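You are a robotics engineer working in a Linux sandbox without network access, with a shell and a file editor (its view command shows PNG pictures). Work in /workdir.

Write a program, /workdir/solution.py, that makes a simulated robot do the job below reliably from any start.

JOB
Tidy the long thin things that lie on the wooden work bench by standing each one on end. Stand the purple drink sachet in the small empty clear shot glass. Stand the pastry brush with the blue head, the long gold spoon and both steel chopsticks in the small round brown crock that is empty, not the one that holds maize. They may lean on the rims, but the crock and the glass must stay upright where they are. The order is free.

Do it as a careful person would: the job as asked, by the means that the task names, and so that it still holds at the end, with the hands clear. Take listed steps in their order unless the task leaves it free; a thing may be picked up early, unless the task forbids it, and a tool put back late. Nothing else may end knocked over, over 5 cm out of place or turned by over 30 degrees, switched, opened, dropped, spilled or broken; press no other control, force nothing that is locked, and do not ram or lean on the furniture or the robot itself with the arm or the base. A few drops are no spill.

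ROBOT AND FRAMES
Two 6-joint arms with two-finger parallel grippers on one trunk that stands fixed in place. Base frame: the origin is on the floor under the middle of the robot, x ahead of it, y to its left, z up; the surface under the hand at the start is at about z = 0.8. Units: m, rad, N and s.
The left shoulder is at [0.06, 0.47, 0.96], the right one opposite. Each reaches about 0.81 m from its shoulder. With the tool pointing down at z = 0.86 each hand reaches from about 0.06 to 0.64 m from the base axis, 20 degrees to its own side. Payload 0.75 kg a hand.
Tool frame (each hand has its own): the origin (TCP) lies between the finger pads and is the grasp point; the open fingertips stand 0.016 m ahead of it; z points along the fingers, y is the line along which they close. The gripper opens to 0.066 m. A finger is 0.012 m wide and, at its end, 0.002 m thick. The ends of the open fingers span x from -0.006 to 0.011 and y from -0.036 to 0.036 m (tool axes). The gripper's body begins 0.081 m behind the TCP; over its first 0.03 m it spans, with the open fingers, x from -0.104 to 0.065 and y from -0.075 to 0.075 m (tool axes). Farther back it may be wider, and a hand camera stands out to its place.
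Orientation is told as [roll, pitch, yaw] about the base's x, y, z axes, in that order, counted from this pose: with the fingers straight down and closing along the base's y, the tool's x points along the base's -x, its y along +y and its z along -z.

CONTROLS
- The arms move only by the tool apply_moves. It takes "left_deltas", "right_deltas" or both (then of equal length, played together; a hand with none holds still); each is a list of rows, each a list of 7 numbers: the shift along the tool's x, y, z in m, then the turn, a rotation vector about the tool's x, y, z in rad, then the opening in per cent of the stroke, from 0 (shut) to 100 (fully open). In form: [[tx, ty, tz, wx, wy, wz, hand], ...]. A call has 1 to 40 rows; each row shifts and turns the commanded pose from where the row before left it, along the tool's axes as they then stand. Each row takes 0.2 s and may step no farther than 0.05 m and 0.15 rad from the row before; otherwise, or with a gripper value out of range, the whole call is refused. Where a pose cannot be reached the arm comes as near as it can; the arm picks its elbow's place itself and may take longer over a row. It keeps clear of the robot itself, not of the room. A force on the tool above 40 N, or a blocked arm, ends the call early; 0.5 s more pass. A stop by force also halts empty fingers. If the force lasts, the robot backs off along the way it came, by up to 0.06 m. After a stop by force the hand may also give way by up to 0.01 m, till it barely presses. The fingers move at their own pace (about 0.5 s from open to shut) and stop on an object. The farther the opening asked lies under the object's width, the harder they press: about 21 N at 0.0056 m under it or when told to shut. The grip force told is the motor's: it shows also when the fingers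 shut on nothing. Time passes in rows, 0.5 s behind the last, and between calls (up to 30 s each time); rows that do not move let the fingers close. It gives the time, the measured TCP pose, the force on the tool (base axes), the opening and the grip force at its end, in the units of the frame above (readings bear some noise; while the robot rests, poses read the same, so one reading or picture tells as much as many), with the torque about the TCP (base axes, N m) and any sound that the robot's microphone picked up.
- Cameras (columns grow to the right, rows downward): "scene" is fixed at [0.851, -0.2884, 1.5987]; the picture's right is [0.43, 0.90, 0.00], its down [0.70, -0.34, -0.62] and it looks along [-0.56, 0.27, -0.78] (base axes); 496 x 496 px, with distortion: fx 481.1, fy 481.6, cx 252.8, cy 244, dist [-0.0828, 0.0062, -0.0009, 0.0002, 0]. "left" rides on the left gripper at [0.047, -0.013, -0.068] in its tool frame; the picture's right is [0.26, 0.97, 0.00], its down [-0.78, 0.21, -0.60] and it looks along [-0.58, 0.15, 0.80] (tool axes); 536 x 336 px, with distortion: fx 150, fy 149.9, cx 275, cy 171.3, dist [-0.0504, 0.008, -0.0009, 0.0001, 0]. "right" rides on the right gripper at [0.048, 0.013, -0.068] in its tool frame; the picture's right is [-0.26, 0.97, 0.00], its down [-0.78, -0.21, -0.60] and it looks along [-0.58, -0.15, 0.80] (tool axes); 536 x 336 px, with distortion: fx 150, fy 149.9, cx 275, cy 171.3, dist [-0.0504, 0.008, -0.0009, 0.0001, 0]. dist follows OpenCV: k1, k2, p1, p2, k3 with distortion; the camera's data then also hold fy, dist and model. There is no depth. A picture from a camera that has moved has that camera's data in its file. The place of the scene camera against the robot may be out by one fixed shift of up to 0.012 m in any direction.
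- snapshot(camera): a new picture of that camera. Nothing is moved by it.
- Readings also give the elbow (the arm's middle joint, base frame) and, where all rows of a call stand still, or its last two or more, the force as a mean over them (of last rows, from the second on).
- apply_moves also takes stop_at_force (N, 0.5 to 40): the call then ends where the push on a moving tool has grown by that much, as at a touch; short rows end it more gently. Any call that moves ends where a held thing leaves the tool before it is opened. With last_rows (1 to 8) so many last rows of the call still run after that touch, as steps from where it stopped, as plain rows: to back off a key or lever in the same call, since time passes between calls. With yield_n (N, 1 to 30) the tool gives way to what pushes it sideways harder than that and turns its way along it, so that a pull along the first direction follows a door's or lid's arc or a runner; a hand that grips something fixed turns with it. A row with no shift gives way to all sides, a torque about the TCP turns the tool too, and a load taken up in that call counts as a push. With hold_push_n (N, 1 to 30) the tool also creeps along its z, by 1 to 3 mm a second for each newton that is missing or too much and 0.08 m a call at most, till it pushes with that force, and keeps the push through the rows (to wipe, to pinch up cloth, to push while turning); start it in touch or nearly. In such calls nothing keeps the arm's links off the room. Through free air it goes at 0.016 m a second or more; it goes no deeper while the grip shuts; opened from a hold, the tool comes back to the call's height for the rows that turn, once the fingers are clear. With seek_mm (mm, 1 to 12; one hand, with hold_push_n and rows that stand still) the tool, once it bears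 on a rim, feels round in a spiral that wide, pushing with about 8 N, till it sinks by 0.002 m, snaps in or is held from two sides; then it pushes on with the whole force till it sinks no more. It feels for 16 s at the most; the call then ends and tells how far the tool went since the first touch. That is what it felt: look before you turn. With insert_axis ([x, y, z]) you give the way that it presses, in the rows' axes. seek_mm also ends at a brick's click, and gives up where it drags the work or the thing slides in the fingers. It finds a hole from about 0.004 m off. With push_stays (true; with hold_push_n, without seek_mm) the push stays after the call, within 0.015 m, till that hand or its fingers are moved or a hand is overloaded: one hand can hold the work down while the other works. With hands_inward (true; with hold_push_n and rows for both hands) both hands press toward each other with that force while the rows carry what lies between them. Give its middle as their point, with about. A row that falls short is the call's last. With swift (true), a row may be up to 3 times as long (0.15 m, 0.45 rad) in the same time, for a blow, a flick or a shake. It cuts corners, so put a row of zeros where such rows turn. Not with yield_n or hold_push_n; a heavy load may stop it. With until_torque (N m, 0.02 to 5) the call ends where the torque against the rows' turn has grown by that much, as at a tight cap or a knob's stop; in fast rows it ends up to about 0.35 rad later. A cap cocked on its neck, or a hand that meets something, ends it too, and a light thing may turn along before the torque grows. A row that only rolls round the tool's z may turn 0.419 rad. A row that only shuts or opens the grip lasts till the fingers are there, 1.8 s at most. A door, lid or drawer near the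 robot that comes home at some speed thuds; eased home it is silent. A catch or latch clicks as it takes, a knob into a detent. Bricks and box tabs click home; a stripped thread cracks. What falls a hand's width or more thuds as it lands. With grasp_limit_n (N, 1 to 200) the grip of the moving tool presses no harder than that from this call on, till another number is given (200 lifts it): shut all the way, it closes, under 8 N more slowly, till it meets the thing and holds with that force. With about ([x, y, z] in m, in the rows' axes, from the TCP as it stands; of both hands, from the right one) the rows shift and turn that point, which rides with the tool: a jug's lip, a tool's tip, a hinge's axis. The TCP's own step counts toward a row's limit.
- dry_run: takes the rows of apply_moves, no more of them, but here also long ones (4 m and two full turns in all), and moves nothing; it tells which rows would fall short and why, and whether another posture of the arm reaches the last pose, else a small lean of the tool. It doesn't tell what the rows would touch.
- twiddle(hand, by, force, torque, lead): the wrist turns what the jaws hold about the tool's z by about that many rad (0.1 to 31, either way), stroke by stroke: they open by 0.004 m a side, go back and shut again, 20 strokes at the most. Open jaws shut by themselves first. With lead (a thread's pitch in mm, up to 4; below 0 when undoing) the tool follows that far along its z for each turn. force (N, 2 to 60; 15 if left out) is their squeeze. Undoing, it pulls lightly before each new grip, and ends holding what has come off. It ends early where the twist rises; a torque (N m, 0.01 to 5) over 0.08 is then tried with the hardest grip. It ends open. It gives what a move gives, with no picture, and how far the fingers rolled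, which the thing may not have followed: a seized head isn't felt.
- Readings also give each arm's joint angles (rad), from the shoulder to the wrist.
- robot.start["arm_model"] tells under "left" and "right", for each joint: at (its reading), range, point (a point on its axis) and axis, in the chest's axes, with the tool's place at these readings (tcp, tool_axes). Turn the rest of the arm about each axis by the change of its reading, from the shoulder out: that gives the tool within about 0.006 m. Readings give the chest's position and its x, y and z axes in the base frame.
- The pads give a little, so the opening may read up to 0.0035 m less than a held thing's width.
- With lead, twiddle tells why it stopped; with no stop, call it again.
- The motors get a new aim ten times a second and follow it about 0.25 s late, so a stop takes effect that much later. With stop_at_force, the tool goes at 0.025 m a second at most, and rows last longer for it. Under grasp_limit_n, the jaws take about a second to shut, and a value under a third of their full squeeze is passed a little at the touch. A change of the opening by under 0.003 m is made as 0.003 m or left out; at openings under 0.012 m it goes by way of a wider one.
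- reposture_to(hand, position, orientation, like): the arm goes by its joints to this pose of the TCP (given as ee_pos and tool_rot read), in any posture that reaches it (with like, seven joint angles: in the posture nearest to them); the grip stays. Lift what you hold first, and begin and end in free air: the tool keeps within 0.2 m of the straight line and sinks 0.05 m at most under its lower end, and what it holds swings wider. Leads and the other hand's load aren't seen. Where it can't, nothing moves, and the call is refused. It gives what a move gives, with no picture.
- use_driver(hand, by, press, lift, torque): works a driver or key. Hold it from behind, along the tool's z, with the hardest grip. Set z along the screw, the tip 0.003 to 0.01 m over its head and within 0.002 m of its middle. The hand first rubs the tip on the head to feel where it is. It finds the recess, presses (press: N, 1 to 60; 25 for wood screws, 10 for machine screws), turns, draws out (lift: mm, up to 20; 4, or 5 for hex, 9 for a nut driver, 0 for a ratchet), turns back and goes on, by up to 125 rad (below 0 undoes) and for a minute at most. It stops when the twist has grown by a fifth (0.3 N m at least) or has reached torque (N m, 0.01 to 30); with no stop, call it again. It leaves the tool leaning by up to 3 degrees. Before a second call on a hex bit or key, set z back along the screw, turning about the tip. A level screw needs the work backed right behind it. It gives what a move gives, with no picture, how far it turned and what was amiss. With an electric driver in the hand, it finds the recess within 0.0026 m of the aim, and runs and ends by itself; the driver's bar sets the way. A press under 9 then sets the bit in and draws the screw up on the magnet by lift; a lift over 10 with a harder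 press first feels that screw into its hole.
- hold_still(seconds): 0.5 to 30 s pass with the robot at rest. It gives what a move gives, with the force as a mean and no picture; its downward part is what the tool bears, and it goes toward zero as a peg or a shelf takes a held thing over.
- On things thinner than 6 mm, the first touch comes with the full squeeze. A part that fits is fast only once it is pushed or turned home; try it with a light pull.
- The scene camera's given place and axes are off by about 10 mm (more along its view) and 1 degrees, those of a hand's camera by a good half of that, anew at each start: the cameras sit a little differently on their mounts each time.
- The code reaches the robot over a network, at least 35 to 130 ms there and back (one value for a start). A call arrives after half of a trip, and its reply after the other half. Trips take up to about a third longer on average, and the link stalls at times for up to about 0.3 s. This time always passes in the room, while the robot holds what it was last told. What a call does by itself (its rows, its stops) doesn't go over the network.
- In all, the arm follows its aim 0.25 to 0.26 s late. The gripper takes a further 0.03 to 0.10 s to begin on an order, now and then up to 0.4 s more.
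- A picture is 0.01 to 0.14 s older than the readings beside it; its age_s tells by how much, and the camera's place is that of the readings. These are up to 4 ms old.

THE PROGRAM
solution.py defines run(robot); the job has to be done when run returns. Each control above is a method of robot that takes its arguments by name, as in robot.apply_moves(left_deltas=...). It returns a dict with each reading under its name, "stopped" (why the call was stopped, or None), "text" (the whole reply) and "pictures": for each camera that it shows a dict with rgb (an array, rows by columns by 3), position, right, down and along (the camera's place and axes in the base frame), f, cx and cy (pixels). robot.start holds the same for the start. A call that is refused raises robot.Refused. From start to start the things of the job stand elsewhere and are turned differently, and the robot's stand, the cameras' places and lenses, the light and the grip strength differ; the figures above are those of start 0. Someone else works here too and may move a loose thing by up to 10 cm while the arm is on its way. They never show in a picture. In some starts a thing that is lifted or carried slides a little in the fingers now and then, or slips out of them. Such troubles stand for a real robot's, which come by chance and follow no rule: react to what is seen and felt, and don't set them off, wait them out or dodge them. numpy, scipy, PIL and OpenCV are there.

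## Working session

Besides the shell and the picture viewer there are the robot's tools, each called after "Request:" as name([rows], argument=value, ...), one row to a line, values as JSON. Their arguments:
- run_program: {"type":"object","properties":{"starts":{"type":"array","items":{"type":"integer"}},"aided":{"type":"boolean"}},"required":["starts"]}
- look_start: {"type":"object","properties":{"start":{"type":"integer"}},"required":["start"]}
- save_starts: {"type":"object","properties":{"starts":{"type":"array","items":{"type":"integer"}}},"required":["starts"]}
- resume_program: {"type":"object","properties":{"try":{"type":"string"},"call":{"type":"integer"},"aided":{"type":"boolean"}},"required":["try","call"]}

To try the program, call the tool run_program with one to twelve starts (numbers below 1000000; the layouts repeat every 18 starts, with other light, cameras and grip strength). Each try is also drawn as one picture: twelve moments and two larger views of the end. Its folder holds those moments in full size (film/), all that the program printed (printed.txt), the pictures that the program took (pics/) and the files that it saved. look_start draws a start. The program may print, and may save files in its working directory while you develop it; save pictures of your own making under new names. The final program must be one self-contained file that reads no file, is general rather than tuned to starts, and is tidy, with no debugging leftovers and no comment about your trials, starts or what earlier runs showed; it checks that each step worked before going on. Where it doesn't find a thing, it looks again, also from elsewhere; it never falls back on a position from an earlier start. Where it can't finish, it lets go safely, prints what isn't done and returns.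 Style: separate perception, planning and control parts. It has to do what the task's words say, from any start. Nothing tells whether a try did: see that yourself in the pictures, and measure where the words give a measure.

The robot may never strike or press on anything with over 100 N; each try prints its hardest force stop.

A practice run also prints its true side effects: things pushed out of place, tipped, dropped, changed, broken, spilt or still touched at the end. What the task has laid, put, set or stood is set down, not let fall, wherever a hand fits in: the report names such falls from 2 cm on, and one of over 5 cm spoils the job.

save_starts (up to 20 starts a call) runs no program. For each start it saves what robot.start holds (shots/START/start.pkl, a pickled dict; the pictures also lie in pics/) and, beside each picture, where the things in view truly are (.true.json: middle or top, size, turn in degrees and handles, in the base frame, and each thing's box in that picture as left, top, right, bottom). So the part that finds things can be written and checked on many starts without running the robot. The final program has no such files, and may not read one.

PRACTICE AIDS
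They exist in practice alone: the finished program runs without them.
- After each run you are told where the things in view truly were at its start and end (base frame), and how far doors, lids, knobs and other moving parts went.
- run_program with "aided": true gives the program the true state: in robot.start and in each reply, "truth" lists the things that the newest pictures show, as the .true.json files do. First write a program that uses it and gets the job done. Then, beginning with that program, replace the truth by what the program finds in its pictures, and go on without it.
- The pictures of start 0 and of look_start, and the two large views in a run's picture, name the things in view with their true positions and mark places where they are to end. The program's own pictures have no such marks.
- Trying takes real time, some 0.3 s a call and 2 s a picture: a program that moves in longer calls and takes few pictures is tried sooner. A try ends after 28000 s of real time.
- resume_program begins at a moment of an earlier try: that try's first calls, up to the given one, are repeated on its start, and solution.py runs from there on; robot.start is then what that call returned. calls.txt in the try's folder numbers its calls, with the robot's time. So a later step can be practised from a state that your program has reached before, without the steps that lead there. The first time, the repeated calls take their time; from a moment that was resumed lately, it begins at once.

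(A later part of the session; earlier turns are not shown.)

View /workdir/pics/a.png

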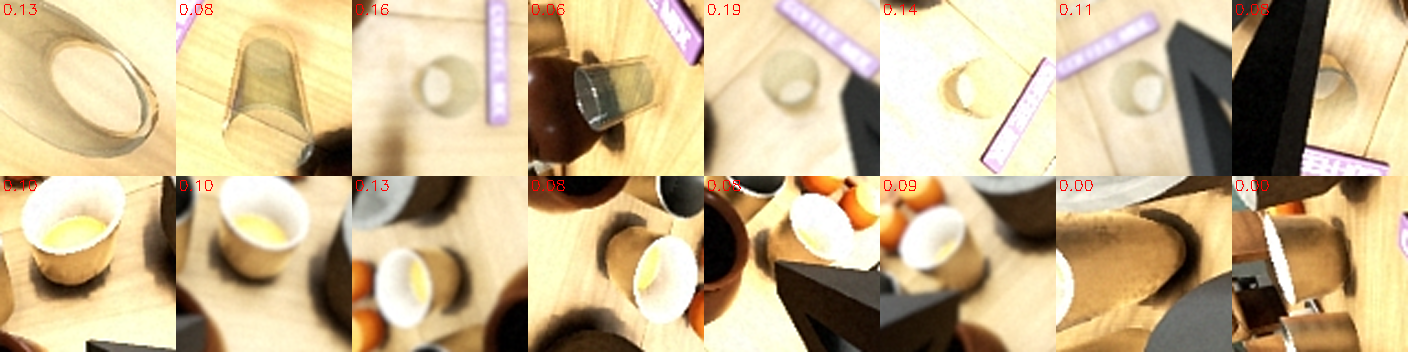

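```bash
cd /workdir; ls; wc -l src/*.py dev/main.py; cat solution.py | head
```

```text
dev
pics
runs
shots
solution.py
src
start0
    26 src/p0_head.py
   128 src/p1_kin.py
   230 src/p2_cam.py
   202 src/p3_world.py
   321 src/p4_see.py
   308 src/p5_plan.py
   246 src/p6_ctl.py
   359 src/p7_job.py
  1820 dev/main.py
  3640 total
import sys; sys.path.insert(0,'/workdir/dev')
from spy import run
```

```bash
cd /workdir; cat src/p0_head.py src/p1_kin.py src/p2_cam.py src/p3_world.py
```

```text
"""Stand the long thin things on the bench on end: the sachet in the shot glass, the rest in the empty crock.

The file has four parts: kinematics, perception, planning and control.
"""
import itertools
from collections import Counter
from contextlib import suppress
from dataclasses import dataclass, field, replace
from functools import cached_property

import cv2
import numpy as np
from scipy import ndimage, optimize, spatial
from scipy.spatial.transform import Rotation

HANDS = ("right", "left")
SIDE = {"right": -1.0, "left": 1.0}
BENCH_Z = 0.8
UP = np.array([0.0, 0.0, 1.0])
TOOL_DOWN = np.diag([-1.0, 1.0, -1.0])
STROKE = 0.066
TIP_Z = 0.016
TIP_X = (-0.001, 0.0086)
FINGER_FLARE = 0.2
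FINGER_THICKENING = 0.41


# ----------------------------------------------------------------------------------------------------------------
# Kinematics
# ----------------------------------------------------------------------------------------------------------------

def unit(v):
    v = np.asarray(v, float)
    return v / np.linalg.norm(v, axis=-1, keepdims=True)


def heading(angle):
    """Level unit vectors with these bearings."""
    angle = np.asarray(angle, float)
    return np.stack([np.cos(angle), np.sin(angle), np.zeros_like(angle)], -1)


def wrap(angle):
    return (angle + np.pi) % (2 * np.pi) - np.pi


def turn(vector):
    """Rotation matrices of rotation vectors."""
    return Rotation.from_rotvec(vector).as_matrix()


def turn_vector(matrix):
    return Rotation.from_matrix(matrix).as_rotvec()


def about(axis, angle):
    """Rotation matrices about the x (0), y (1) or z (2) axis."""
    angle = np.asarray(angle, float)
    i, j = (axis + 1) % 3, (axis + 2) % 3
    matrix = np.zeros(angle.shape + (3, 3))
    matrix[..., axis, axis] = 1.0
    matrix[..., i, i] = matrix[..., j, j] = np.cos(angle)
    matrix[..., j, i] = np.sin(angle)
    matrix[..., i, j] = -np.sin(angle)
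    return matrix


def apply(matrices, vectors):
    return np.einsum("...ij,...j->...i", matrices, vectors)


def level_grid(xs, ys, z):
    return np.stack(np.meshgrid(xs, ys, [z], indexing="ij"), -1)[:, :, 0]


def search(score, starts, spread, rounds=6, count=150):
    """The best few parameter sets and their scores, by a random search that narrows from round to round."""
    best, random = np.atleast_2d(starts), np.random.default_rng(0)
    for step in range(rounds):
        trials = best[random.integers(len(best), size=count)]
        trials = np.concatenate([best, trials + 0.6 ** step * np.asarray(spread) * random.normal(size=trials.shape)])
        scores = score(trials)
        order = np.argsort(-scores)[:6]
        best = trials[order]
    return best, scores[order]


class ArmModel:
    """Closed-form kinematics of one arm, for any batch of postures.

    A posture holds six angles: waist bearing, upper arm dip, elbow bend, forearm roll, wrist pitch, wrist roll.
    """

    JOINTS = [0, 1, 3, 4, 5, 6]
    WRIST_TO_TOOL = np.array([[0.0, 0.0, 1.0], [0.0, 1.0, 0.0], [-1.0, 0.0, 0.0]])

    def __init__(self, model, chest_place, chest_axes):
        points = np.array(model["point"])[self.JOINTS] @ chest_axes + chest_place
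        axes = np.array(model["axis"])[self.JOINTS] @ chest_axes
        tcp = np.array(model["tcp"]) @ chest_axes + chest_place
        tool = (np.array(model["tool_axes"]) @ chest_axes).T
        self.shoulder, elbow, wrist = points[1], points[2], points[4]
        self.upper = np.linalg.norm(elbow - self.shoulder)
        self.fore = np.linalg.norm(wrist - elbow)
        self.hand = np.linalg.norm(tcp - wrist)
        readings = np.array(model["at"])[self.JOINTS]
        posture = self.solve(tcp, tool, np.sign(readings[4]))
        self.sign = np.sign((self.joint_axes(posture)[1] * axes).sum(1))
        self.zero = posture - self.sign * readings
        self.limits = np.sort(self.zero[:, None] + self.sign[:, None] * np.array(model["range"])[self.JOINTS], 1)

    def posture(self, readings):
        return self.zero + self.sign * np.array(readings)[self.JOINTS]

    def readings(self, posture):
        return np.insert(self.sign * (posture - self.zero), 2, 0.0)

    def frames(self, q):
        """Elbow, wrist and TCP places, and the axes of the forearm and of the tool."""
        waist = about(2, q[..., 0])
        forearm = waist @ about(1, q[..., 1] + q[..., 2])
        elbow = self.shoulder + self.upper * (waist @ about(1, q[..., 1]))[..., 0]
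        wrist = elbow + self.fore * forearm[..., 0]
        tool = forearm @ about(0, q[..., 3]) @ about(1, q[..., 4]) @ about(0, q[..., 5]) @ self.WRIST_TO_TOOL
        return elbow, wrist, wrist + self.hand * tool[..., 2], forearm, tool

    def pose(self, q):
        _, _, tcp, _, tool = self.frames(q)
        return tcp, tool

    def joint_axes(self, q):
        """A point on each joint's axis, and the axis."""
        elbow, wrist, _, forearm, tool = self.frames(q)
        shoulder = np.broadcast_to(self.shoulder, wrist.shape)
        pitch = (forearm @ about(0, q[..., 3]))[..., 1]
        axes = [np.broadcast_to(UP, wrist.shape), forearm[..., 1], forearm[..., 1], forearm[..., 0], pitch, tool[..., 2]]
        return np.stack([shoulder, shoulder, elbow, wrist, wrist, wrist], -2), np.stack(axes, -2)

    def solve(self, tcp, tool, branch=1.0):
        """Elbow-up postures for tool poses, with the wrist pitch of the branch's sign. NaN where out of reach."""
        reach = tcp - self.hand * tool[..., 2] - self.shoulder
        length = np.linalg.norm(reach, axis=-1)
        bearing = np.arctan2(reach[..., 1], reach[..., 0])
        cosine = (length ** 2 - self.upper ** 2 - self.fore ** 2) / (2 * self.upper * self.fore)
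        bend = np.arccos(np.where(np.abs(cosine) <= 1.0, cosine, np.nan))
        dip = -np.arcsin(reach[..., 2] / length)
        dip = dip - np.arctan2(self.fore * np.sin(bend), self.upper + self.fore * np.cos(bend))
        forearm = about(2, bearing) @ about(1, dip + bend)
        m = np.swapaxes(forearm, -1, -2) @ tool @ self.WRIST_TO_TOOL.T
        pitch = branch * np.arccos(np.clip(m[..., 0, 0], -1.0, 1.0))
        fore_roll = np.arctan2(branch * m[..., 1, 0], -branch * m[..., 2, 0])
        wrist_roll = np.arctan2(branch * m[..., 0, 1], branch * m[..., 0, 2])
        return np.stack([bearing, dip, bend, fore_roll, pitch, wrist_roll], -1)


# ----------------------------------------------------------------------------------------------------------------
# Perception: cameras and their calibration
# ----------------------------------------------------------------------------------------------------------------

class Picture:
    """One picture with its camera. `place` and `axes` are the told pose until the calibration corrects them."""

    def __init__(self, data, hand, posture):
        self.rgb = np.ascontiguousarray(data["rgb"], np.uint8)
        self.hand, self.posture = hand, posture
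        self.told_place = self.place = np.array(data["position"], float)
        axes = np.array([data["right"], data["down"], data["along"]], float).T
        self.told_axes = self.axes = Rotation.from_matrix(axes).as_matrix()
        self.focal = np.array([data["f"], data.get("fy", data["f"])], float)
        self.centre = np.array([data["cx"], data["cy"]], float) - 0.5
        self.dist = np.array(data.get("dist", np.zeros(5)), float)
        self.free = np.ones(self.rgb.shape[:2], bool)

    @cached_property
    def tones(self):
        """Log brightness, redness and blueness of each pixel, less the bench's. NaN where the own fingers are."""
        red, green, blue = cv2.split(cv2.GaussianBlur(np.log(self.rgb + np.float32(20)), (0, 0), 0.6))
        tones = cv2.merge([(red + green + blue) / 3, 2.5 * (red - green), 2 * blue - red - green])
        tones[~self.free] = np.nan
        spots = level_grid(np.arange(0.36, 0.6, 0.01), np.arange(-0.6, 0.6, 0.01), BENCH_Z).reshape(-1, 3)
        spots = spots[self.shows(spots)]
        spots = spots[np.argsort(np.linalg.norm(spots - self.place, axis=1))[:900]]
        values = sample(tones, self.project(spots), np.nan) if len(spots) else tones[self.free]
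        return tones - np.nanmedian(values, 0)

    def blank(self, points, radius):
        """Takes what lies within a radius of these points out of the picture."""
        local = (points - self.place) @ self.axes
        sizes = self.focal[0] * radius / np.maximum(local[:, 2], 0.02)
        free = self.free.astype(np.uint8)
        for (column, row), size in zip(self.pixels(local), sizes):
            cv2.circle(free, (round(column), round(row)), round(size), 0, -1)
        self.free = free > 0

    def shows(self, points):
        return sample(self.free.astype(np.float32), self.project(points)) > 0.99

    def pixels(self, local):
        """Pixels of points given in the camera's axes; far outside the picture for points that it can't show."""
        depth = np.maximum(local[..., 2], 1e-6)
        x, y = local[..., 0] / depth, local[..., 1] / depth
        r2 = x * x + y * y
        k1, k2, p1, p2, k3 = self.dist
        corner = 1.5 * ((np.array(self.rgb.shape[1::-1]) / 2 / self.focal) ** 2).sum()
        hidden = (r2 > corner) | (local[..., 2] < 0.005)
        r2 = np.minimum(r2, corner)
        gain = 1 + r2 * (k1 + r2 * (k2 + r2 * k3))
        bent = np.stack([x * gain + 2 * p1 * x * y + p2 * (r2 + 2 * x * x),
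                         y * gain + p1 * (r2 + 2 * y * y) + 2 * p2 * x * y], -1)
        return np.where(hidden[..., None], -1e4, bent * self.focal + self.centre)

    def project(self, points):
        return self.pixels((points - self.place) @ self.axes)

    def local_rays(self, pixels):
        matrix = np.array([[self.focal[0], 0, self.centre[0]], [0, self.focal[1], self.centre[1]], [0, 0, 1]])
        flat = cv2.undistortPointsIter(np.asarray(pixels, float).reshape(-1, 1, 2), matrix, self.dist, None, None,
                                       (cv2.TERM_CRITERIA_COUNT, 20, 0)).reshape(-1, 2)
        return unit(np.c_[flat, np.ones(len(flat))])

    def on_level(self, pixels, z):
        """Where the pixels' rays meet the level plane at height z."""
        rays = self.local_rays(pixels) @ self.axes.T
        return self.place + rays * ((z - self.place[2]) / np.minimum(rays[:, 2:], -1e-6))


def sample(image, pixels, outside=0.0):
    """Bilinear samples of an image at an array of (column, row) pairs."""
    flat = pixels.reshape(-1, 2).astype(np.float32)
    width = 1024
    padded = np.zeros((-(-len(flat) // width) * width, 2), np.float32)
    padded[:len(flat)] = flat
    values = cv2.remap(image, padded.reshape(-1, width, 2), None, cv2.INTER_LINEAR,
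                       borderMode=cv2.BORDER_CONSTANT, borderValue=(outside,) * 4)
    return values.reshape((-1,) + image.shape[2:])[:len(flat)].reshape(pixels.shape[:-1] + image.shape[2:])


def finger_distance(pictures):
    """Signed distance in pixels to the open fingers' outline: the part that stays dark in one hand's pictures."""
    zoom = 3
    bright = np.percentile([p.rgb.max(2) for p in pictures], 85, axis=0).astype(np.float32)
    low, high = np.percentile(bright[90:220, 170:380], [8, 75])
    big = cv2.resize(bright, None, fx=zoom, fy=zoom, interpolation=cv2.INTER_CUBIC)
    parts, _ = ndimage.label(big < (low + high) / 2)
    large = np.flatnonzero(np.bincount(parts.ravel()) > 0.01 * parts.size)
    fingers = np.isin(parts, large[large > 0])
    distance = np.where(fingers, 0.5 - ndimage.distance_transform_edt(fingers),
                        ndimage.distance_transform_edt(~fingers) - 0.5) / zoom
    return cv2.resize(distance.astype(np.float32), bright.shape[::-1], interpolation=cv2.INTER_AREA)


def keypoints(picture):
    """Rays (camera axes) and descriptors of a picture's SIFT points."""
    grey = cv2.resize(cv2.cvtColor(picture.rgb, cv2.COLOR_RGB2GRAY), None, fx=2, fy=2, interpolation=cv2.INTER_CUBIC)
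    mask = cv2.resize(cv2.erode(picture.free.astype(np.uint8), np.ones((7, 7), np.uint8)), grey.shape[::-1])
    points, descriptors = cv2.SIFT_create(contrastThreshold=0.015).detectAndCompute(grey, mask)
    if descriptors is None:
        return np.zeros((0, 3)), np.zeros((0, 128), np.float32)
    small = np.array([p.size < 16 for p in points])
    pixels = (np.array([p.pt for p in points]) - 0.75) / 2
    return picture.local_rays(pixels[small]), np.sqrt(descriptors / descriptors.sum(1, keepdims=True))[small]


def match_keypoints(first, second, keys_a, keys_b, gate):
    """Pairs of rays that look alike and lie within `gate` rad of each other's epipolar plane."""
    (rays_a, looks_a), (rays_b, looks_b) = keys_a, keys_b
    if min(len(rays_a), len(rays_b)) < 10 or np.linalg.norm(second.place - first.place) < 0.02:
        return np.zeros((0, 3)), np.zeros((0, 3))
    a, b = (rays_a @ first.axes.T).astype(np.float32), (rays_b @ second.axes.T).astype(np.float32)
    base = unit(second.place - first.place).astype(np.float32)
    normals = unit(np.cross(base, a)).astype(np.float32)
    likeness = looks_a @ looks_b.T
    likeness[(np.abs(normals @ b.T) > gate) | ((a @ base)[:, None] < (b @ base)[None] - gate)] = 0
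    rows, best = np.arange(len(a)), likeness.argmax(1)
    top = likeness[rows, best]
    mutual = likeness.argmax(0)[best] == rows
    likeness[rows, best] = 0
    good = mutual & (top > 0.88) & (1 - top < 0.55 * (1 - likeness.max(1)))
    return rays_a[good], rays_b[best[good]]


def finger_outline():
    """Points (tool frame) on the edges that bound the open fingertips as the hand's camera sees them."""
    inner = STROKE / 2
    points = [(x, inner, TIP_Z) for x in (0.0015, 0.004, 0.006)]
    for back in (0.004, 0.009, 0.014):
        points += [(TIP_X[0] - FINGER_FLARE * back, inner, TIP_Z - back),
                   (TIP_X[1] + FINGER_FLARE * back, inner + 0.002 + FINGER_THICKENING * back, TIP_Z - back)]
    return np.concatenate([points, np.array(points) * [1, -1, 1]])


class Calibration:
    """Each arm's joint offsets and the true seat of its camera, found from the pictures themselves.

    It fits the points that several pictures share, the height of the bench top and the outline of the fingertips.
    """

    SPREAD = np.r_[0.005, 0.005, 0.006, 0.03, 0.03, 0.03, [0.006] * 3, [0.008] * 3]

    def __init__(self, arms, mounts):
        self.arms, self.mounts = arms, mounts
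        self.values = {hand: np.zeros(12) for hand in HANDS}
        self.fingers, self.free = {}, {}

    def offsets(self, hand):
        return self.values[hand][:6]

    def mount(self, hand, values=None):
        """The camera's place and axes in the tool frame."""
        values = self.values[hand] if values is None else values
        place, axes = self.mounts[hand]
        return place + axes @ values[6:9], axes @ turn(values[9:12])

    def camera_poses(self, hand, postures, places, axes, values):
        points, joint_axes = self.arms[hand].joint_axes(postures)
        places, axes = places + axes @ values[6:9], axes @ turn(values[9:12])
        for joint in range(5, -1, -1):
            shift = turn(joint_axes[:, joint] * values[joint])
            places, axes = points[:, joint] + apply(shift, places - points[:, joint]), shift @ axes
        return places, axes

    def correct(self, picture):
        places, axes = self.camera_poses(picture.hand, picture.posture[None], picture.told_place[None],
                                         picture.told_axes[None], self.values[picture.hand])
        picture.place, picture.axes = places[0], axes[0]
        picture.free = self.free.get(picture.hand, picture.free)
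        return picture

    def fit(self, pictures):
        """Calibrates from pictures taken with open fingers. Returns how many matched points agree with the result."""
        for hand in HANDS:
            self.fingers[hand] = finger_distance([p for p in pictures if p.hand == hand])
            self.free[hand] = self.fingers[hand] > 2.5
        keys = [keypoints(self.correct(p)) for p in pictures]
        agreeing = 0
        for gate, scales, fine in ((0.15, (6, 4, 3, 2, 1.5, 1, 1), False), (0.02, (1.5, 1, 1, 0.7, 0.5, 0.5), True)):
            found = [(i, j) + match_keypoints(pictures[i], pictures[j], keys[i], keys[j], gate)
                     for i, j in itertools.combinations(range(len(pictures)), 2)]
            matches = (np.concatenate([np.full(len(a), i) for i, _, a, _ in found]),
                       np.concatenate([np.full(len(a), j) for _, j, a, _ in found]),
                       np.concatenate([a for _, _, a, _ in found]), np.concatenate([b for _, _, _, b in found]))
            agreeing = self._adjust(pictures, matches, scales, fine)
            for picture in pictures:
                self.correct(picture)
        return agreeing

    def _errors(self, x, pictures, matches):
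        """Errors in pixels: off the epipolar plane, off the bench plane, off the fingers' outline."""
        places, axes, outline = np.zeros((len(pictures), 3)), np.zeros((len(pictures), 3, 3)), []
        for hand, values in zip(HANDS, x.reshape(2, 12)):
            own = [k for k, p in enumerate(pictures) if p.hand == hand]
            told = [np.array([getattr(pictures[k], name) for k in own]) for name in ("posture", "told_place", "told_axes")]
            places[own], axes[own] = self.camera_poses(hand, *told, values)
            place, mount_axes = self.mount(hand, values)
            pixels = pictures[own[0]].pixels((finger_outline() - place) @ mount_axes)
            outline.append(ndimage.map_coordinates(self.fingers[hand], pixels.T[::-1], order=1, mode="nearest"))
        i, j, rays_a, rays_b = matches
        a, b, base = apply(axes[i], rays_a), apply(axes[j], rays_b), places[j] - places[i]
        normal_a, normal_b = np.cross(base, a), np.cross(base, b)
        focal = pictures[0].focal[0]
        epipolar = focal * (normal_a * b).sum(1) / np.sqrt((normal_a ** 2).sum(1) + (normal_b ** 2).sum(1))
        far_a = (BENCH_Z - places[i, 2]) / np.minimum(a[:, 2], -0.01)
        far_b = (BENCH_Z - places[j, 2]) / np.minimum(b[:, 2], -0.01)
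        gap = far_a[:, None] * a - far_b[:, None] * b - base
        along = unit(base[:, :2] + 1e-9)
        slant = np.hypot(far_a ** 2 / (places[i, 2] - BENCH_Z), far_b ** 2 / (places[j, 2] - BENCH_Z))
        bench = np.where(np.maximum(far_a, far_b) < 0.55, focal * (gap[:, :2] * along).sum(1) / slant, 100.0)
        return epipolar, bench, np.concatenate(outline)

    def _adjust(self, pictures, matches, scales, fine):
        """Gauss-Newton steps with a robust weight whose scale shrinks from step to step."""
        x = np.concatenate([self.values[hand] for hand in HANDS])
        spread = np.tile(self.SPREAD, 2)
        for scale in scales:
            epipolar, bench, outline = self._errors(x, pictures, matches)
            fits = 1 / (1 + (epipolar / scale) ** 2) ** 2
            weights = np.r_[fits, fine * fits / (1 + (bench / scale) ** 2) ** 2, fine * 8 / (1 + (outline / 3) ** 2)]
            errors = np.r_[epipolar, bench, outline]
            slopes = np.array([(np.concatenate(self._errors(x + step, pictures, matches)) - errors) / 1e-5
                               for step in 1e-5 * np.eye(len(x))])
            x = x - np.linalg.solve((slopes * weights) @ slopes.T + np.diag(spread ** -2.0),
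                                    slopes @ (weights * errors) + x / spread ** 2)
        self.values = dict(zip(HANDS, x.reshape(2, 12)))
        return int((np.abs(self._errors(x, pictures, matches)[0]) < 0.5).sum())


# ----------------------------------------------------------------------------------------------------------------
# The things of the job, and what is known about where they are
# ----------------------------------------------------------------------------------------------------------------

@dataclass(frozen=True)
class VesselKind:
    """A round vessel: its radii at some heights over the bench, and how the tones step at its outline and mouth."""
    name: str
    heights: tuple
    outer: tuple
    inner: tuple
    floor: float
    mouth: tuple
    shade: tuple
    mouth_shade: tuple
    clear: bool

    @property
    def height(self):
        return self.heights[-1]


CROCK = VesselKind("crock", heights=(0.0, 0.02, 0.04, 0.06, 0.075, 0.09, 0.101),
                   outer=(0.036, 0.053, 0.059, 0.057, 0.053, 0.045, 0.044),
                   inner=(0.028, 0.045, 0.052, 0.05, 0.046, 0.036, 0.037), floor=0.005, mouth=(0.037, 0.094),
                   shade=(1.0, -2.0, 0.0), mouth_shade=(1.5, 0.5, -1.0), clear=False)
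GLASS = VesselKind("shot glass", heights=(0.0, 0.057), outer=(0.019, 0.0235), inner=(0.014, 0.0205), floor=0.008,
                   mouth=(0.023, 0.057), shade=(10.0, 0.0, 4.0), mouth_shade=(10.0, 0.0, 4.0), clear=True)


@dataclass(frozen=True)
class Kind:
    """A long thing. Stations are measured from its foot, the end that it is to stand on.

    Each of its parts has the station where it ends and a tint: weights that make its tones, less the bench's, one or more.
    It is stood with the given lean; a steel tip skids on the floor unless it stands all but upright.
    """
    name: str
    stations: tuple
    half_widths: tuple
    thickness: float
    parts: tuple
    grips: tuple
    squeeze: float
    home: VesselKind
    lean: float
    reversible: bool

    @property
    def length(self):
        return self.stations[-1]

    @property
    def marks(self):
        """The stations at which its outline is looked for."""
        return np.linspace(0.002, self.length - 0.002, round(self.length / 0.004))

    def split(self, stations):
        """For each part: which of these stations it holds, and its tint."""
        starts = [0.0] + [end for end, _ in self.parts]
        return [((stations >= start) & (stations < end), tint) for start, (end, tint) in zip(starts, self.parts)]

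    def half_width(self, station):
        return np.interp(station, self.stations, self.half_widths)

    def cloud(self):
        """Middles of balls as wide as its thickness that fill it (along, across, out of its face)."""
        radius = self.thickness / 2
        points = []
        for station in np.linspace(radius, self.length - radius, round(self.length / 0.006)):
            side = max(self.half_width(station) - radius, 0.0)
            points += [(station, across, 0.0) for across in np.linspace(-side, side, 1 + int(side / 0.003))]
        return np.array(points)


SACHET = Kind("drink sachet", stations=(0.0, 0.125), half_widths=(0.011, 0.011), thickness=0.008,
              parts=((0.125, (0, 0, 4)),), grips=(0.09, 0.1, 0.11), squeeze=10.0, home=GLASS, lean=0.26, reversible=True)
BRUSH = Kind("pastry brush", stations=(0.0, 0.058, 0.059, 0.095, 0.206), half_widths=(0.018, 0.018, 0.0125, 0.009, 0.0085),
             thickness=0.011, parts=((0.058, (0, 0, 2.5)), (0.206, None)), grips=(0.14, 0.155, 0.17, 0.185),
             squeeze=20.0, home=CROCK, lean=0.16, reversible=False)
SPOON = Kind("long spoon", stations=(0.0, 0.005, 0.012, 0.025, 0.038, 0.045, 0.05, 0.211),
             half_widths=(0.003, 0.012, 0.017, 0.02, 0.017, 0.012, 0.0035, 0.0035), thickness=0.005,
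             parts=((0.05, None), (0.211, (0, -15, 0))), grips=(0.14, 0.155, 0.17, 0.185),
             squeeze=20.0, home=CROCK, lean=0.21, reversible=False)
CHOPSTICK = Kind("steel chopstick", stations=(0.0, 0.224), half_widths=(0.003, 0.003), thickness=0.003,
                 parts=((0.224, (0, 0, 10)),), grips=(0.14, 0.155, 0.17, 0.185, 0.2),
                 squeeze=20.0, home=CROCK, lean=0.078, reversible=True)
JOB = (SACHET, BRUSH, SPOON, CHOPSTICK, CHOPSTICK)


@dataclass(eq=False)
class Rod:
    """A long thing at a place. The columns of `axes` run along it from the foot, across it and out of its face."""
    kind: Kind
    foot: np.ndarray
    axes: np.ndarray

    @classmethod
    def lying(cls, kind, place):
        """Flat on the bench, with its middle's x and y and its bearing given. Also for a batch of these."""
        along = heading(place[..., 2])
        middle = place * [1, 1, 0] + (BENCH_Z + kind.thickness / 2) * UP
        return cls(kind, middle - along * kind.length / 2, np.stack([along, np.cross(UP, along), 0 * along + UP], -1))

    @property
    def place(self):
        return np.r_[self.middle[:2], np.arctan2(self.axes[1, 0], self.axes[0, 0])]

    @property
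    def middle(self):
        return self.at(self.kind.length / 2)

    def at(self, station):
        return self.foot + np.multiply.outer(station, self.axes[:, 0])

    def at_height(self, z):
        return self.at((z - self.foot[2]) / self.axes[2, 0])

    def reversed(self):
        return Rod(self.kind, self.at(self.kind.length), self.axes * [-1, -1, 1])

    def placed(self, origin, axes):
        """This rod, given in a frame, in the base frame."""
        return Rod(self.kind, origin + axes @ self.foot, axes @ self.axes)

    def seen_from(self, origin, axes):
        return Rod(self.kind, (self.foot - origin) @ axes, axes.T @ self.axes)

    def cloud(self):
        return self.foot + self.kind.cloud() @ self.axes.T

    def distance(self, points):
        """About how far points are from its surface."""
        along, across, out = np.moveaxis((points - self.foot) @ self.axes, -1, 0)
        radius = self.kind.thickness / 2
        nearest = np.clip(along, radius, self.kind.length - radius)
        beside = np.maximum(np.abs(across) - np.maximum(self.kind.half_width(nearest) - radius, 0.0), 0.0)
        return np.sqrt((along - nearest) ** 2 + beside ** 2 + out ** 2) - radius


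@dataclass(eq=False)
class Vessel:
    kind: VesselKind
    centre: np.ndarray

    @property
    def top(self):
        """The middle of its rim."""
        return np.r_[self.centre, BENCH_Z + self.kind.height]

    def polar(self, points):
        return np.hypot(points[..., 0] - self.centre[0], points[..., 1] - self.centre[1]), points[..., 2] - BENCH_Z

    def distance(self, points):
        """About how far points are from it, taken as a solid."""
        radius, height = self.polar(points)
        beside = radius - np.interp(height, self.kind.heights, self.kind.outer)
        over = height - self.kind.height
        return np.hypot(np.maximum(beside, 0.0), np.maximum(over, 0.0)) + np.minimum(np.maximum(beside, over), 0.0)

    def room(self, points):
        """How far points in it or over it are from its wall."""
        radius, height = self.polar(points)
        beside = np.interp(height, self.kind.heights, self.kind.inner) - radius
        over = height - self.kind.height
        return np.where(over > 0, np.hypot(np.maximum(beside, 0.0), over), beside)


class Clutter:
    """The other things on the bench, as a map of heights."""

    CELL = 0.006
    X = np.arange(0.24, 0.86, CELL)
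    Y = np.arange(-0.72, 0.72, CELL)
    Z = np.arange(BENCH_Z + CELL / 2, 1.14, CELL)

    def __init__(self, heights):
        self.heights = heights
        free = self.Z > heights[..., None]
        self.field = ((ndimage.distance_transform_edt(free) - 0.5) * self.CELL).astype(np.float32)

    def distance(self, points):
        cells = np.rint((points - [self.X[0], self.Y[0], self.Z[0]]) / self.CELL).astype(int)
        inside = np.clip(cells, 0, np.array(self.field.shape) - 1)
        beyond = np.linalg.norm(cells - inside, axis=-1) * self.CELL
        return np.hypot(np.maximum(self.field[inside[..., 0], inside[..., 1], inside[..., 2]], 0.0), beyond)


@dataclass
class World:
    """What is known of the bench. `edge` gives the x of its front edge as a polynomial of y."""
    clutter: Clutter
    edge: np.ndarray = None
    vessels: dict = field(default_factory=dict)
    lying: list = field(default_factory=list)
    standing: list = field(default_factory=list)

    @property
    def things(self):
        return [*self.vessels.values(), *self.lying, *self.standing]
```

```bash
cd /workdir; cat src/p4_see.py
```

```text
# ----------------------------------------------------------------------------------------------------------------
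# Perception: finding the things in the pictures
# ----------------------------------------------------------------------------------------------------------------

def soft(value, half):
    """Rises from zero to one, and is a half where the value is `half`. Keeps the sign."""
    return value * np.abs(value) / (value * value + half * half)


def benchlike(tones, slack=1.0):
    """Near one for the tones of the bare bench, and zero for others or for NaN."""
    return np.nan_to_num(1 / (1 + (((tones / np.float32([0.35, 0.25, 0.3])) ** 2).sum(-1) / slack ** 2) ** 3))


def vessel_outline(kind, centres, picture):
    """For vessels at these centres: points on their outlines, the ways out from these, and the share of each."""
    heights, radii = np.array(kind.heights), np.array(kind.outer)
    base = np.c_[centres, np.full(len(centres), BENCH_Z)]
    back = picture.place - base - UP * kind.height / 2
    across = unit(np.cross(UP, back))
    angles = np.linspace(0, 2 * np.pi, 21)[:, None]
    outward = np.cos(angles) * across[:, None] + np.sin(angles) * np.cross(unit(back), across)[:, None]
    normals = outward + (back * radii.max() / (back ** 2).sum(1, keepdims=True))[:, None]
    level = np.linalg.norm(normals[..., :2], axis=-1, keepdims=True)
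    ring = (level * radii + normals[..., 2:] * heights).argmax(-1)[..., None]
    corners = base[:, None] + radii[ring] * normals * [1, 1, 0] / level + heights[ring] * UP
    sides = np.diff(corners, axis=1)
    points = np.concatenate([corners[:, :-1] + share * sides for share in (0.25, 0.75)], 1)
    lengths = np.tile(np.linalg.norm(sides, axis=-1), 2)
    return points, np.tile(unit(outward[:, 1:] + outward[:, :-1]), (2, 1)), lengths / lengths.sum(1, keepdims=True)


def vessel_mouth(kind, centres, picture):
    """Like the outline, for the edge of the mouth. The ways point to its lighter side."""
    radius, height = kind.mouth
    outward = heading(np.linspace(0, 2 * np.pi, 20, endpoint=False))
    middles = np.c_[centres, np.full(len(centres), BENCH_Z + height)]
    back = picture.place - middles
    doubled = kind.clear * ((back * height / back[:, 2:]) @ outward.T > radius - kind.outer[0])
    return middles[:, None] + radius * outward, outward * (1 - 2 * doubled[..., None]), 1 / len(outward)


def either_side(picture, points, outward):
    """The tones just inside these points and just outside them. NaN where they aren't shown."""
    pixels = picture.project(points)
    step = picture.project(points + 0.001 * outward) - pixels
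    step *= 1.3 / np.maximum(np.linalg.norm(step, axis=-1, keepdims=True), 1e-6)
    return sample(picture.tones, pixels - step, np.nan), sample(picture.tones, pixels + step, np.nan)


def vessel_scores(kind, centres, pictures):
    """How much of a vessel's outline and mouth the pictures show at each centre, from 0 for none to 1 for all."""
    total, weight = np.zeros(len(centres)), np.full(len(centres), 1.0)
    for picture in pictures:
        distance = np.linalg.norm(np.c_[centres, np.full(len(centres), BENCH_Z)] - picture.place, axis=1)
        near = np.flatnonzero(distance < 0.45)
        for edge, shade in ((vessel_outline, kind.shade), (vessel_mouth, kind.mouth_shade)) if len(near) else ():
            points, outward, shares = edge(kind, centres[near], picture)
            inside, outside = either_side(picture, points, outward)
            step = (outside - inside) @ np.float32(shade)
            shown = np.isfinite(step) * shares * np.minimum(0.25 / distance[near, None], 1.0) ** 2
            likely = benchlike(outside) * benchlike(inside, 1.7) if kind.clear else 1.0
            total[near] += (shown * likely * soft(np.nan_to_num(step), 1.0)).sum(1)
            weight[near] += shown.sum(1)
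    return total / weight


def peaks(scores, size, count):
    """The indices of the highest local maxima of a map."""
    found = np.argwhere(scores == ndimage.maximum_filter(scores, size))
    return found[np.argsort(-scores[tuple(found.T)])[:count]]


def fit_vessel(vessel, pictures):
    """The vessel near this one that the pictures show best, and its score."""
    best, scores = search(lambda trials: vessel_scores(vessel.kind, trials, pictures), vessel.centre, (0.003, 0.003), 5, 30)
    return Vessel(vessel.kind, best[0]), scores[0]


def vessel_candidates(kind, pictures, low, high):
    """Vessels that the pictures show between these corners, with their scores, the better first."""
    centres = level_grid(np.arange(low[0], high[0], 0.004), np.arange(low[1], high[1], 0.004), 0.0)[..., :2]
    scores = np.array([vessel_scores(kind, row, pictures) for row in centres])
    found = [fit_vessel(Vessel(kind, centres[i, j]), pictures) for i, j in peaks(scores, int(max(kind.outer) / 0.002), 8)]
    return sorted(found, key=lambda pair: -pair[1])


def tones_at(points, pictures):
    """The tones of these points in all the pictures that show them from near by."""
    tones = [sample(p.tones, p.project(points), np.nan) for p in pictures if np.linalg.norm(p.place - points.mean(0)) < 0.43]
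    tones = np.reshape(tones, (-1, 3))
    return tones[np.isfinite(tones[:, 0])]


def holds_maize(vessel, pictures):
    """Whether the vessel's mouth looks light and yellow."""
    ring = vessel.kind.inner[-1] * heading(np.arange(0.0, 6.0, 0.5))
    tones = tones_at(vessel.top + np.concatenate([share * ring for share in (0.2, 0.45, 0.7)]), pictures)
    return np.sum((tones[:, 0] > -0.7) & (tones[:, 2] < -0.4)) > 0.3 * len(tones)


def is_clear(vessel, pictures):
    """Whether the bench shows through the vessel."""
    ring = vessel.top + 0.5 * vessel.kind.outer[-1] * heading(np.arange(6) * np.pi / 3)
    tones = tones_at(np.concatenate([ring - share * vessel.kind.height * UP for share in (0.1, 0.4, 0.65, 0.9)]), pictures)
    return benchlike(tones, 1.2).sum() > 0.33 * len(tones)


def has_moved(vessel, picture):
    """Whether the picture shows the vessel much better elsewhere than in its place."""
    elsewhere = vessel_candidates(vessel.kind, [picture], vessel.centre - 0.12, vessel.centre + 0.12)[0][1]
    return elsewhere > fit_vessel(vessel, [picture])[1] + 0.22


def cross_sections(rods, picture):
    """For a batch of rods: the tones inside, just outside and well outside both edges, at each mark."""
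    kind, along = rods.kind, rods.axes[..., 0]
    points = rods.foot[:, None] + kind.marks[:, None] * along[:, None]
    side = unit(np.cross(along, rods.foot - picture.place))
    seen = np.abs(np.einsum("ni,nij->nj", side, rods.axes))
    half = np.hypot(seen[:, 1:2] * kind.half_width(kind.marks), seen[:, 2:] * kind.thickness / 2)
    pixels = picture.project(points)
    step = (picture.project(points + 0.001 * side[:, None]) - pixels) / 0.001
    scale = np.maximum(np.linalg.norm(step, axis=-1), 1e-6)
    edge = np.maximum(half * scale, 1.2)
    offsets = np.multiply.outer([-1, 1], np.add.outer([-1.2, 1.2, 3.6], edge) / scale).swapaxes(0, 1)
    return sample(picture.tones, pixels + offsets[..., None] * step, np.nan)


def edge_evidence(inside, outside, beyond, half):
    """From 0 to 1: how well both edges show, as a step of about `half` or more with calm surroundings."""
    steps = soft(np.linalg.norm(inside - outside, axis=-1), half)
    unrest = soft(np.linalg.norm(outside - beyond, axis=-1), 2 * half)
    return np.sqrt((steps * (1 - 0.7 * unrest)).prod(0))


def lying_evidence(rods, pictures):
    """For a batch of lying rods: the evidence at each mark as a mean over the pictures, and how well it is shown."""
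    kind, total, weight = rods.kind, 0.0, 0.0
    for picture in pictures:
        inside, outside, beyond = cross_sections(rods, picture)
        evidence = edge_evidence(inside, outside, beyond, 0.08)
        for part, tint in kind.split(kind.marks):
            if tint:
                evidence[:, part] *= np.clip(((inside - beyond)[:, :, part] @ tint).min(0), 0.0, 1.0)
        points = rods.foot[0] + kind.marks[:, None] * rods.axes[0, :, 0]
        shown = np.isfinite(evidence) * np.minimum(0.25 / np.linalg.norm(points - picture.place, axis=1), 1.0) ** 3
        total, weight = total + shown * np.nan_to_num(evidence), weight + shown
    return total / np.maximum(weight, 1e-6), weight / (weight + 0.2)


def fit_lying(rod, pictures, leeway):
    """The lying rod near this one, and about `leeway` along it, that the pictures show best.

    With it come the evidence at each of its marks and how well each is shown.
    """
    kind = rod.kind
    near = sorted(pictures, key=lambda p: -(p.shows(rod.at(kind.marks)).mean() / np.linalg.norm(p.place - rod.middle) ** 3))[:6]

    def moved(changes):
        return Rod.lying(kind, rod.place + changes @ (rod.axes.T * [[1], [1], [2 / kind.length]]))

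    def score(changes):
        evidence, shown = lying_evidence(moved(changes), near)
        return (shown * (evidence - 0.2)).mean(1)

    best = search(score, np.zeros(3), [leeway, 0.003, 0.003], 6, 80)[0]
    best = search(score, best, [leeway, 0.0003, 0.0003], 3, 50)[0][:1]
    evidence, shown = lying_evidence(moved(best), near)
    return moved(best[0]), evidence[0], shown[0]


def mean_evidence(evidence, shown):
    return (evidence * shown).sum() / (shown.sum() + 1)


def fit_newcomer(rod, centre, normal, ranges, pictures, counts):
    """Finds a rod that the second of two pictures from one place shows and the first doesn't. Gives the evidence too.

    It lies in the plane of this rod that has this normal, turned about the centre and shifted sideways within the ranges.
    `counts` tells of points whether they can be expected to show.
    """
    sideways = unit(np.cross(normal, rod.axes[:, 0]))

    def moved(changes):
        angle, shift = np.clip(changes, -np.array(ranges), ranges).T
        turns = turn(np.outer(angle, normal))
        return Rod(rod.kind, centre + np.outer(shift, sideways) + apply(turns, rod.foot - centre), turns @ rod.axes)

    def judge(changes):
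        rods = moved(changes)
        before, after = (cross_sections(rods, picture) for picture in pictures)
        evidence = edge_evidence(*(after - before), 0.2)
        points = rods.foot[:, None] + rod.kind.marks[:, None] * rods.axes[:, None, :, 0]
        return np.nan_to_num(evidence), np.isfinite(evidence) & counts(points)

    def score(changes):
        evidence, shown = judge(changes)
        return (shown * (evidence - 0.3)).sum(1) - ((changes / ranges) ** 2).sum(1)

    grid = level_grid(np.arange(-ranges[0], ranges[0], 0.012), np.arange(-ranges[1], ranges[1], 0.001), 0.0)[..., :2]
    scores = np.array([score(row) for row in grid])
    best = search(score, grid[tuple(peaks(scores, 3, 6).T)], [0.008, 0.0006], 5, 80)[0][:1]
    found = moved(best)
    return Rod(rod.kind, found.foot[0], found.axes[0]), mean_evidence(*judge(best))


def fit_held(held, pose, vessel, pictures):
    """How a rod (tool frame) sits in the fingers, in which it may have turned, and the evidence for that."""
    tips = pose[0] + pose[1] @ held.at((np.array([np.mean(TIP_X), 0.0, TIP_Z]) - held.foot) @ held.axes[:, 0])

    def counts(points):
        return (np.linalg.norm(points - tips, axis=-1) > 0.015) & (points[..., 2] > vessel.top[2])

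    rod, evidence = fit_newcomer(held.placed(*pose), tips, pose[1][:, 1], (0.6, 0.008), pictures, counts)
    return rod.seen_from(*pose), evidence


def fit_standing(rod, vessel, pictures):
    """How a rod that was let go in this pose now stands out of the vessel's mouth, and the evidence for that."""
    centre = rod.at_height(vessel.top[2])
    sight = unit((centre - pictures[0].place) * [1, 1, 0])

    def counts(points):
        return (vessel.room(points) > -0.008).all(-1, keepdims=True) & (points[..., 2] > vessel.top[2])

    found, evidence = fit_newcomer(rod, centre, sight, (0.8, 1.5 * vessel.kind.inner[-1]), pictures, counts)
    return replace(found, foot=found.at_height(rod.foot[2])), evidence


class Mosaic:
    """The bench from straight above, blended from many pictures. Near, steep and unhidden views count most."""

    CELL = 0.002
    POINTS = level_grid(np.arange(0.2, 0.8, CELL), np.arange(-0.72, 0.72, CELL), BENCH_Z + 0.003)

    def __init__(self, pictures, edge=None):
        self.pictures = pictures
        total, weight, views = 0.0, 1e-3, 0
        for picture in pictures:
            tones = sample(picture.tones, picture.project(self.POINTS), np.nan)
            fade = np.minimum(ndimage.distance_transform_edt(np.isfinite(tones[..., 0])) / 10, 1.0)
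            tones = np.nan_to_num(tones)
            nearness = 0.25 * (picture.place[2] - BENCH_Z) / ((self.POINTS - picture.place) ** 2).sum(-1)
            share = fade * nearness ** 3 * np.exp(2 * np.minimum(tones[..., 0], 0.0))
            total, weight, views = total + share[..., None] * tones, weight + share, views + fade * (nearness > 0.3)
        self.tones = (total / weight[..., None]).astype(np.float32)
        self.bare = benchlike(self.tones, 1.5) * (weight > 0.002)
        self.well_seen = views > 2.5
        self.edge = self.front_edge() if edge is None else edge
        self.on_bench = self.POINTS[..., 0] > np.polyval(self.edge, self.POINTS[..., 1])

    def front_edge(self):
        """The line (x as a polynomial of y) where the floor ends and the bare bench begins."""
        steps = cv2.filter2D(benchlike(self.tones), -1, np.repeat([-1.0, 1.0], 12)[:, None] * np.ones(15))
        xs, ys = self.POINTS[steps[:125].argmax(0), 0, 0], self.POINTS[0, :, 1]
        line = np.array([0.0, np.median(xs)])
        for slack in (0.03, 0.015, 0.008, 0.004):
            line = np.polyfit(ys, xs, 1, w=1 / (1 + ((xs - np.polyval(line, ys)) / slack) ** 2))
        return line

    def at(self, image, points):
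        return sample(image.astype(np.float32), (points[..., 1::-1] - self.POINTS[0, 0, 1::-1]) / self.CELL)

    def proposals(self, kind, known, count):
        """Places where a lying rod's outline, tint and bare surroundings match best, and how bare the latter are."""
        unknown = ndimage.binary_erosion(self.on_bench, iterations=2)
        for thing in known:
            unknown &= thing.distance(self.POINTS) > 0.004
        slopes = np.gradient(self.tones, axis=(0, 1)) * unknown[..., None]
        local = (self.tones - cv2.blur(self.tones, (35, 35))) * unknown[..., None]
        bare = np.where(unknown, self.bare, 0.9)
        reach = self.CELL * round((kind.length / 2 + 0.03) / self.CELL)
        offsets = level_grid(*[np.arange(-reach, reach + 1e-6, self.CELL)] * 2, 0.0)

        def mean_over(image, weights):
            return cv2.filter2D(image.astype(np.float32), -1, weights / weights[weights > 0].sum())

        best = np.zeros((3,) + bare.shape)
        for bearing in np.radians(np.arange(0, 180 if kind.reversible else 360, 2.5)):
            station = offsets @ heading(bearing) + kind.length / 2
            beside = np.abs(offsets @ heading(bearing + np.pi / 2)) - kind.half_width(station)
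            past = np.abs(station - kind.length / 2) - kind.length / 2
            outline = np.exp(-(beside / self.CELL) ** 2) * (past < 0.03)
            shares = [(outline * part) / (outline * part).sum() for part, _ in kind.split(station)]
            across = np.linalg.norm(np.cos(bearing) * slopes[1] - np.sin(bearing) * slopes[0], axis=-1)
            along = np.linalg.norm(np.cos(bearing) * slopes[0] + np.sin(bearing) * slopes[1], axis=-1)
            match = mean_over(soft(across - along, 0.03).clip(0.0),
                              np.mean(shares, 0) - 0.3 * outline * (past > 0) / outline[past > 0].sum())
            for part, tint in kind.split(station):
                if tint:
                    match += 0.5 * mean_over(np.clip(local @ tint, -1.0, 1.0), part & (beside < 0))
            around = mean_over(bare, np.abs(np.maximum(beside, past) - 0.016) < 0.006)
            best = np.where(match * around > best[0], [match * around, np.full(bare.shape, bearing), around], best)
        return [(Rod.lying(kind, np.r_[self.POINTS[i, j, :2], best[1, i, j]]), best[2, i, j]) for i, j in peaks(best[0], 21, count)]

    def find_lying(self, kind, known):
        """The best rod of this kind that is none of the known things, and the evidence for the weaker of its parts."""
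        found = [(None, 0.0)]
        for proposal, around in self.proposals(kind, known, 6):
            rod, evidence, shown = fit_lying(proposal, self.pictures, 0.012)
            if all(np.mean(thing.distance(rod.at(kind.marks)) < 0.003) < 0.4 for thing in known):
                found.append((rod, around * min(mean_evidence(evidence[part], shown[part]) for part, _ in kind.split(kind.marks))))
        return max(found, key=lambda pair: pair[1])

    def clutter(self, known):
        """All else on the bench: whatever doesn't look bare, taken to be the taller the farther back it lies."""
        counted = (self.bare * self.on_bench + 1e-3).astype(np.float32)[..., None]
        shade = ndimage.gaussian_filter(self.tones * counted, (15, 15, 0)) / ndimage.gaussian_filter(counted, (15, 15, 0))
        solid = self.on_bench & self.well_seen & (benchlike(self.tones - shade, 0.6) < 0.5)
        for thing in known:
            solid &= thing.distance(self.POINTS + 0.02 * UP) > (0.04 if thing.kind == CROCK else 0.022)
        parts, _ = ndimage.label(ndimage.binary_opening(solid, np.ones((6, 6))))
        solid = (parts > 0) & (np.bincount(parts.ravel())[parts] * self.CELL ** 2 > 0.03 ** 2)
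        solid |= self.on_bench & (np.abs(self.POINTS[..., :2]).max(-1) > 0.7)
        narrow = ndimage.distance_transform_edt(~solid) * self.CELL < 0.1
        depth = ndimage.distance_transform_edt(narrow) * self.CELL - 0.1
        heights = (depth > -0.008) * np.interp(depth, [0.04, 0.09], [BENCH_Z + 0.09, BENCH_Z + 0.2])
        return Clutter(self.at(heights, np.minimum(level_grid(Clutter.X, Clutter.Y, 0.0), self.POINTS[-2, -2])))
```

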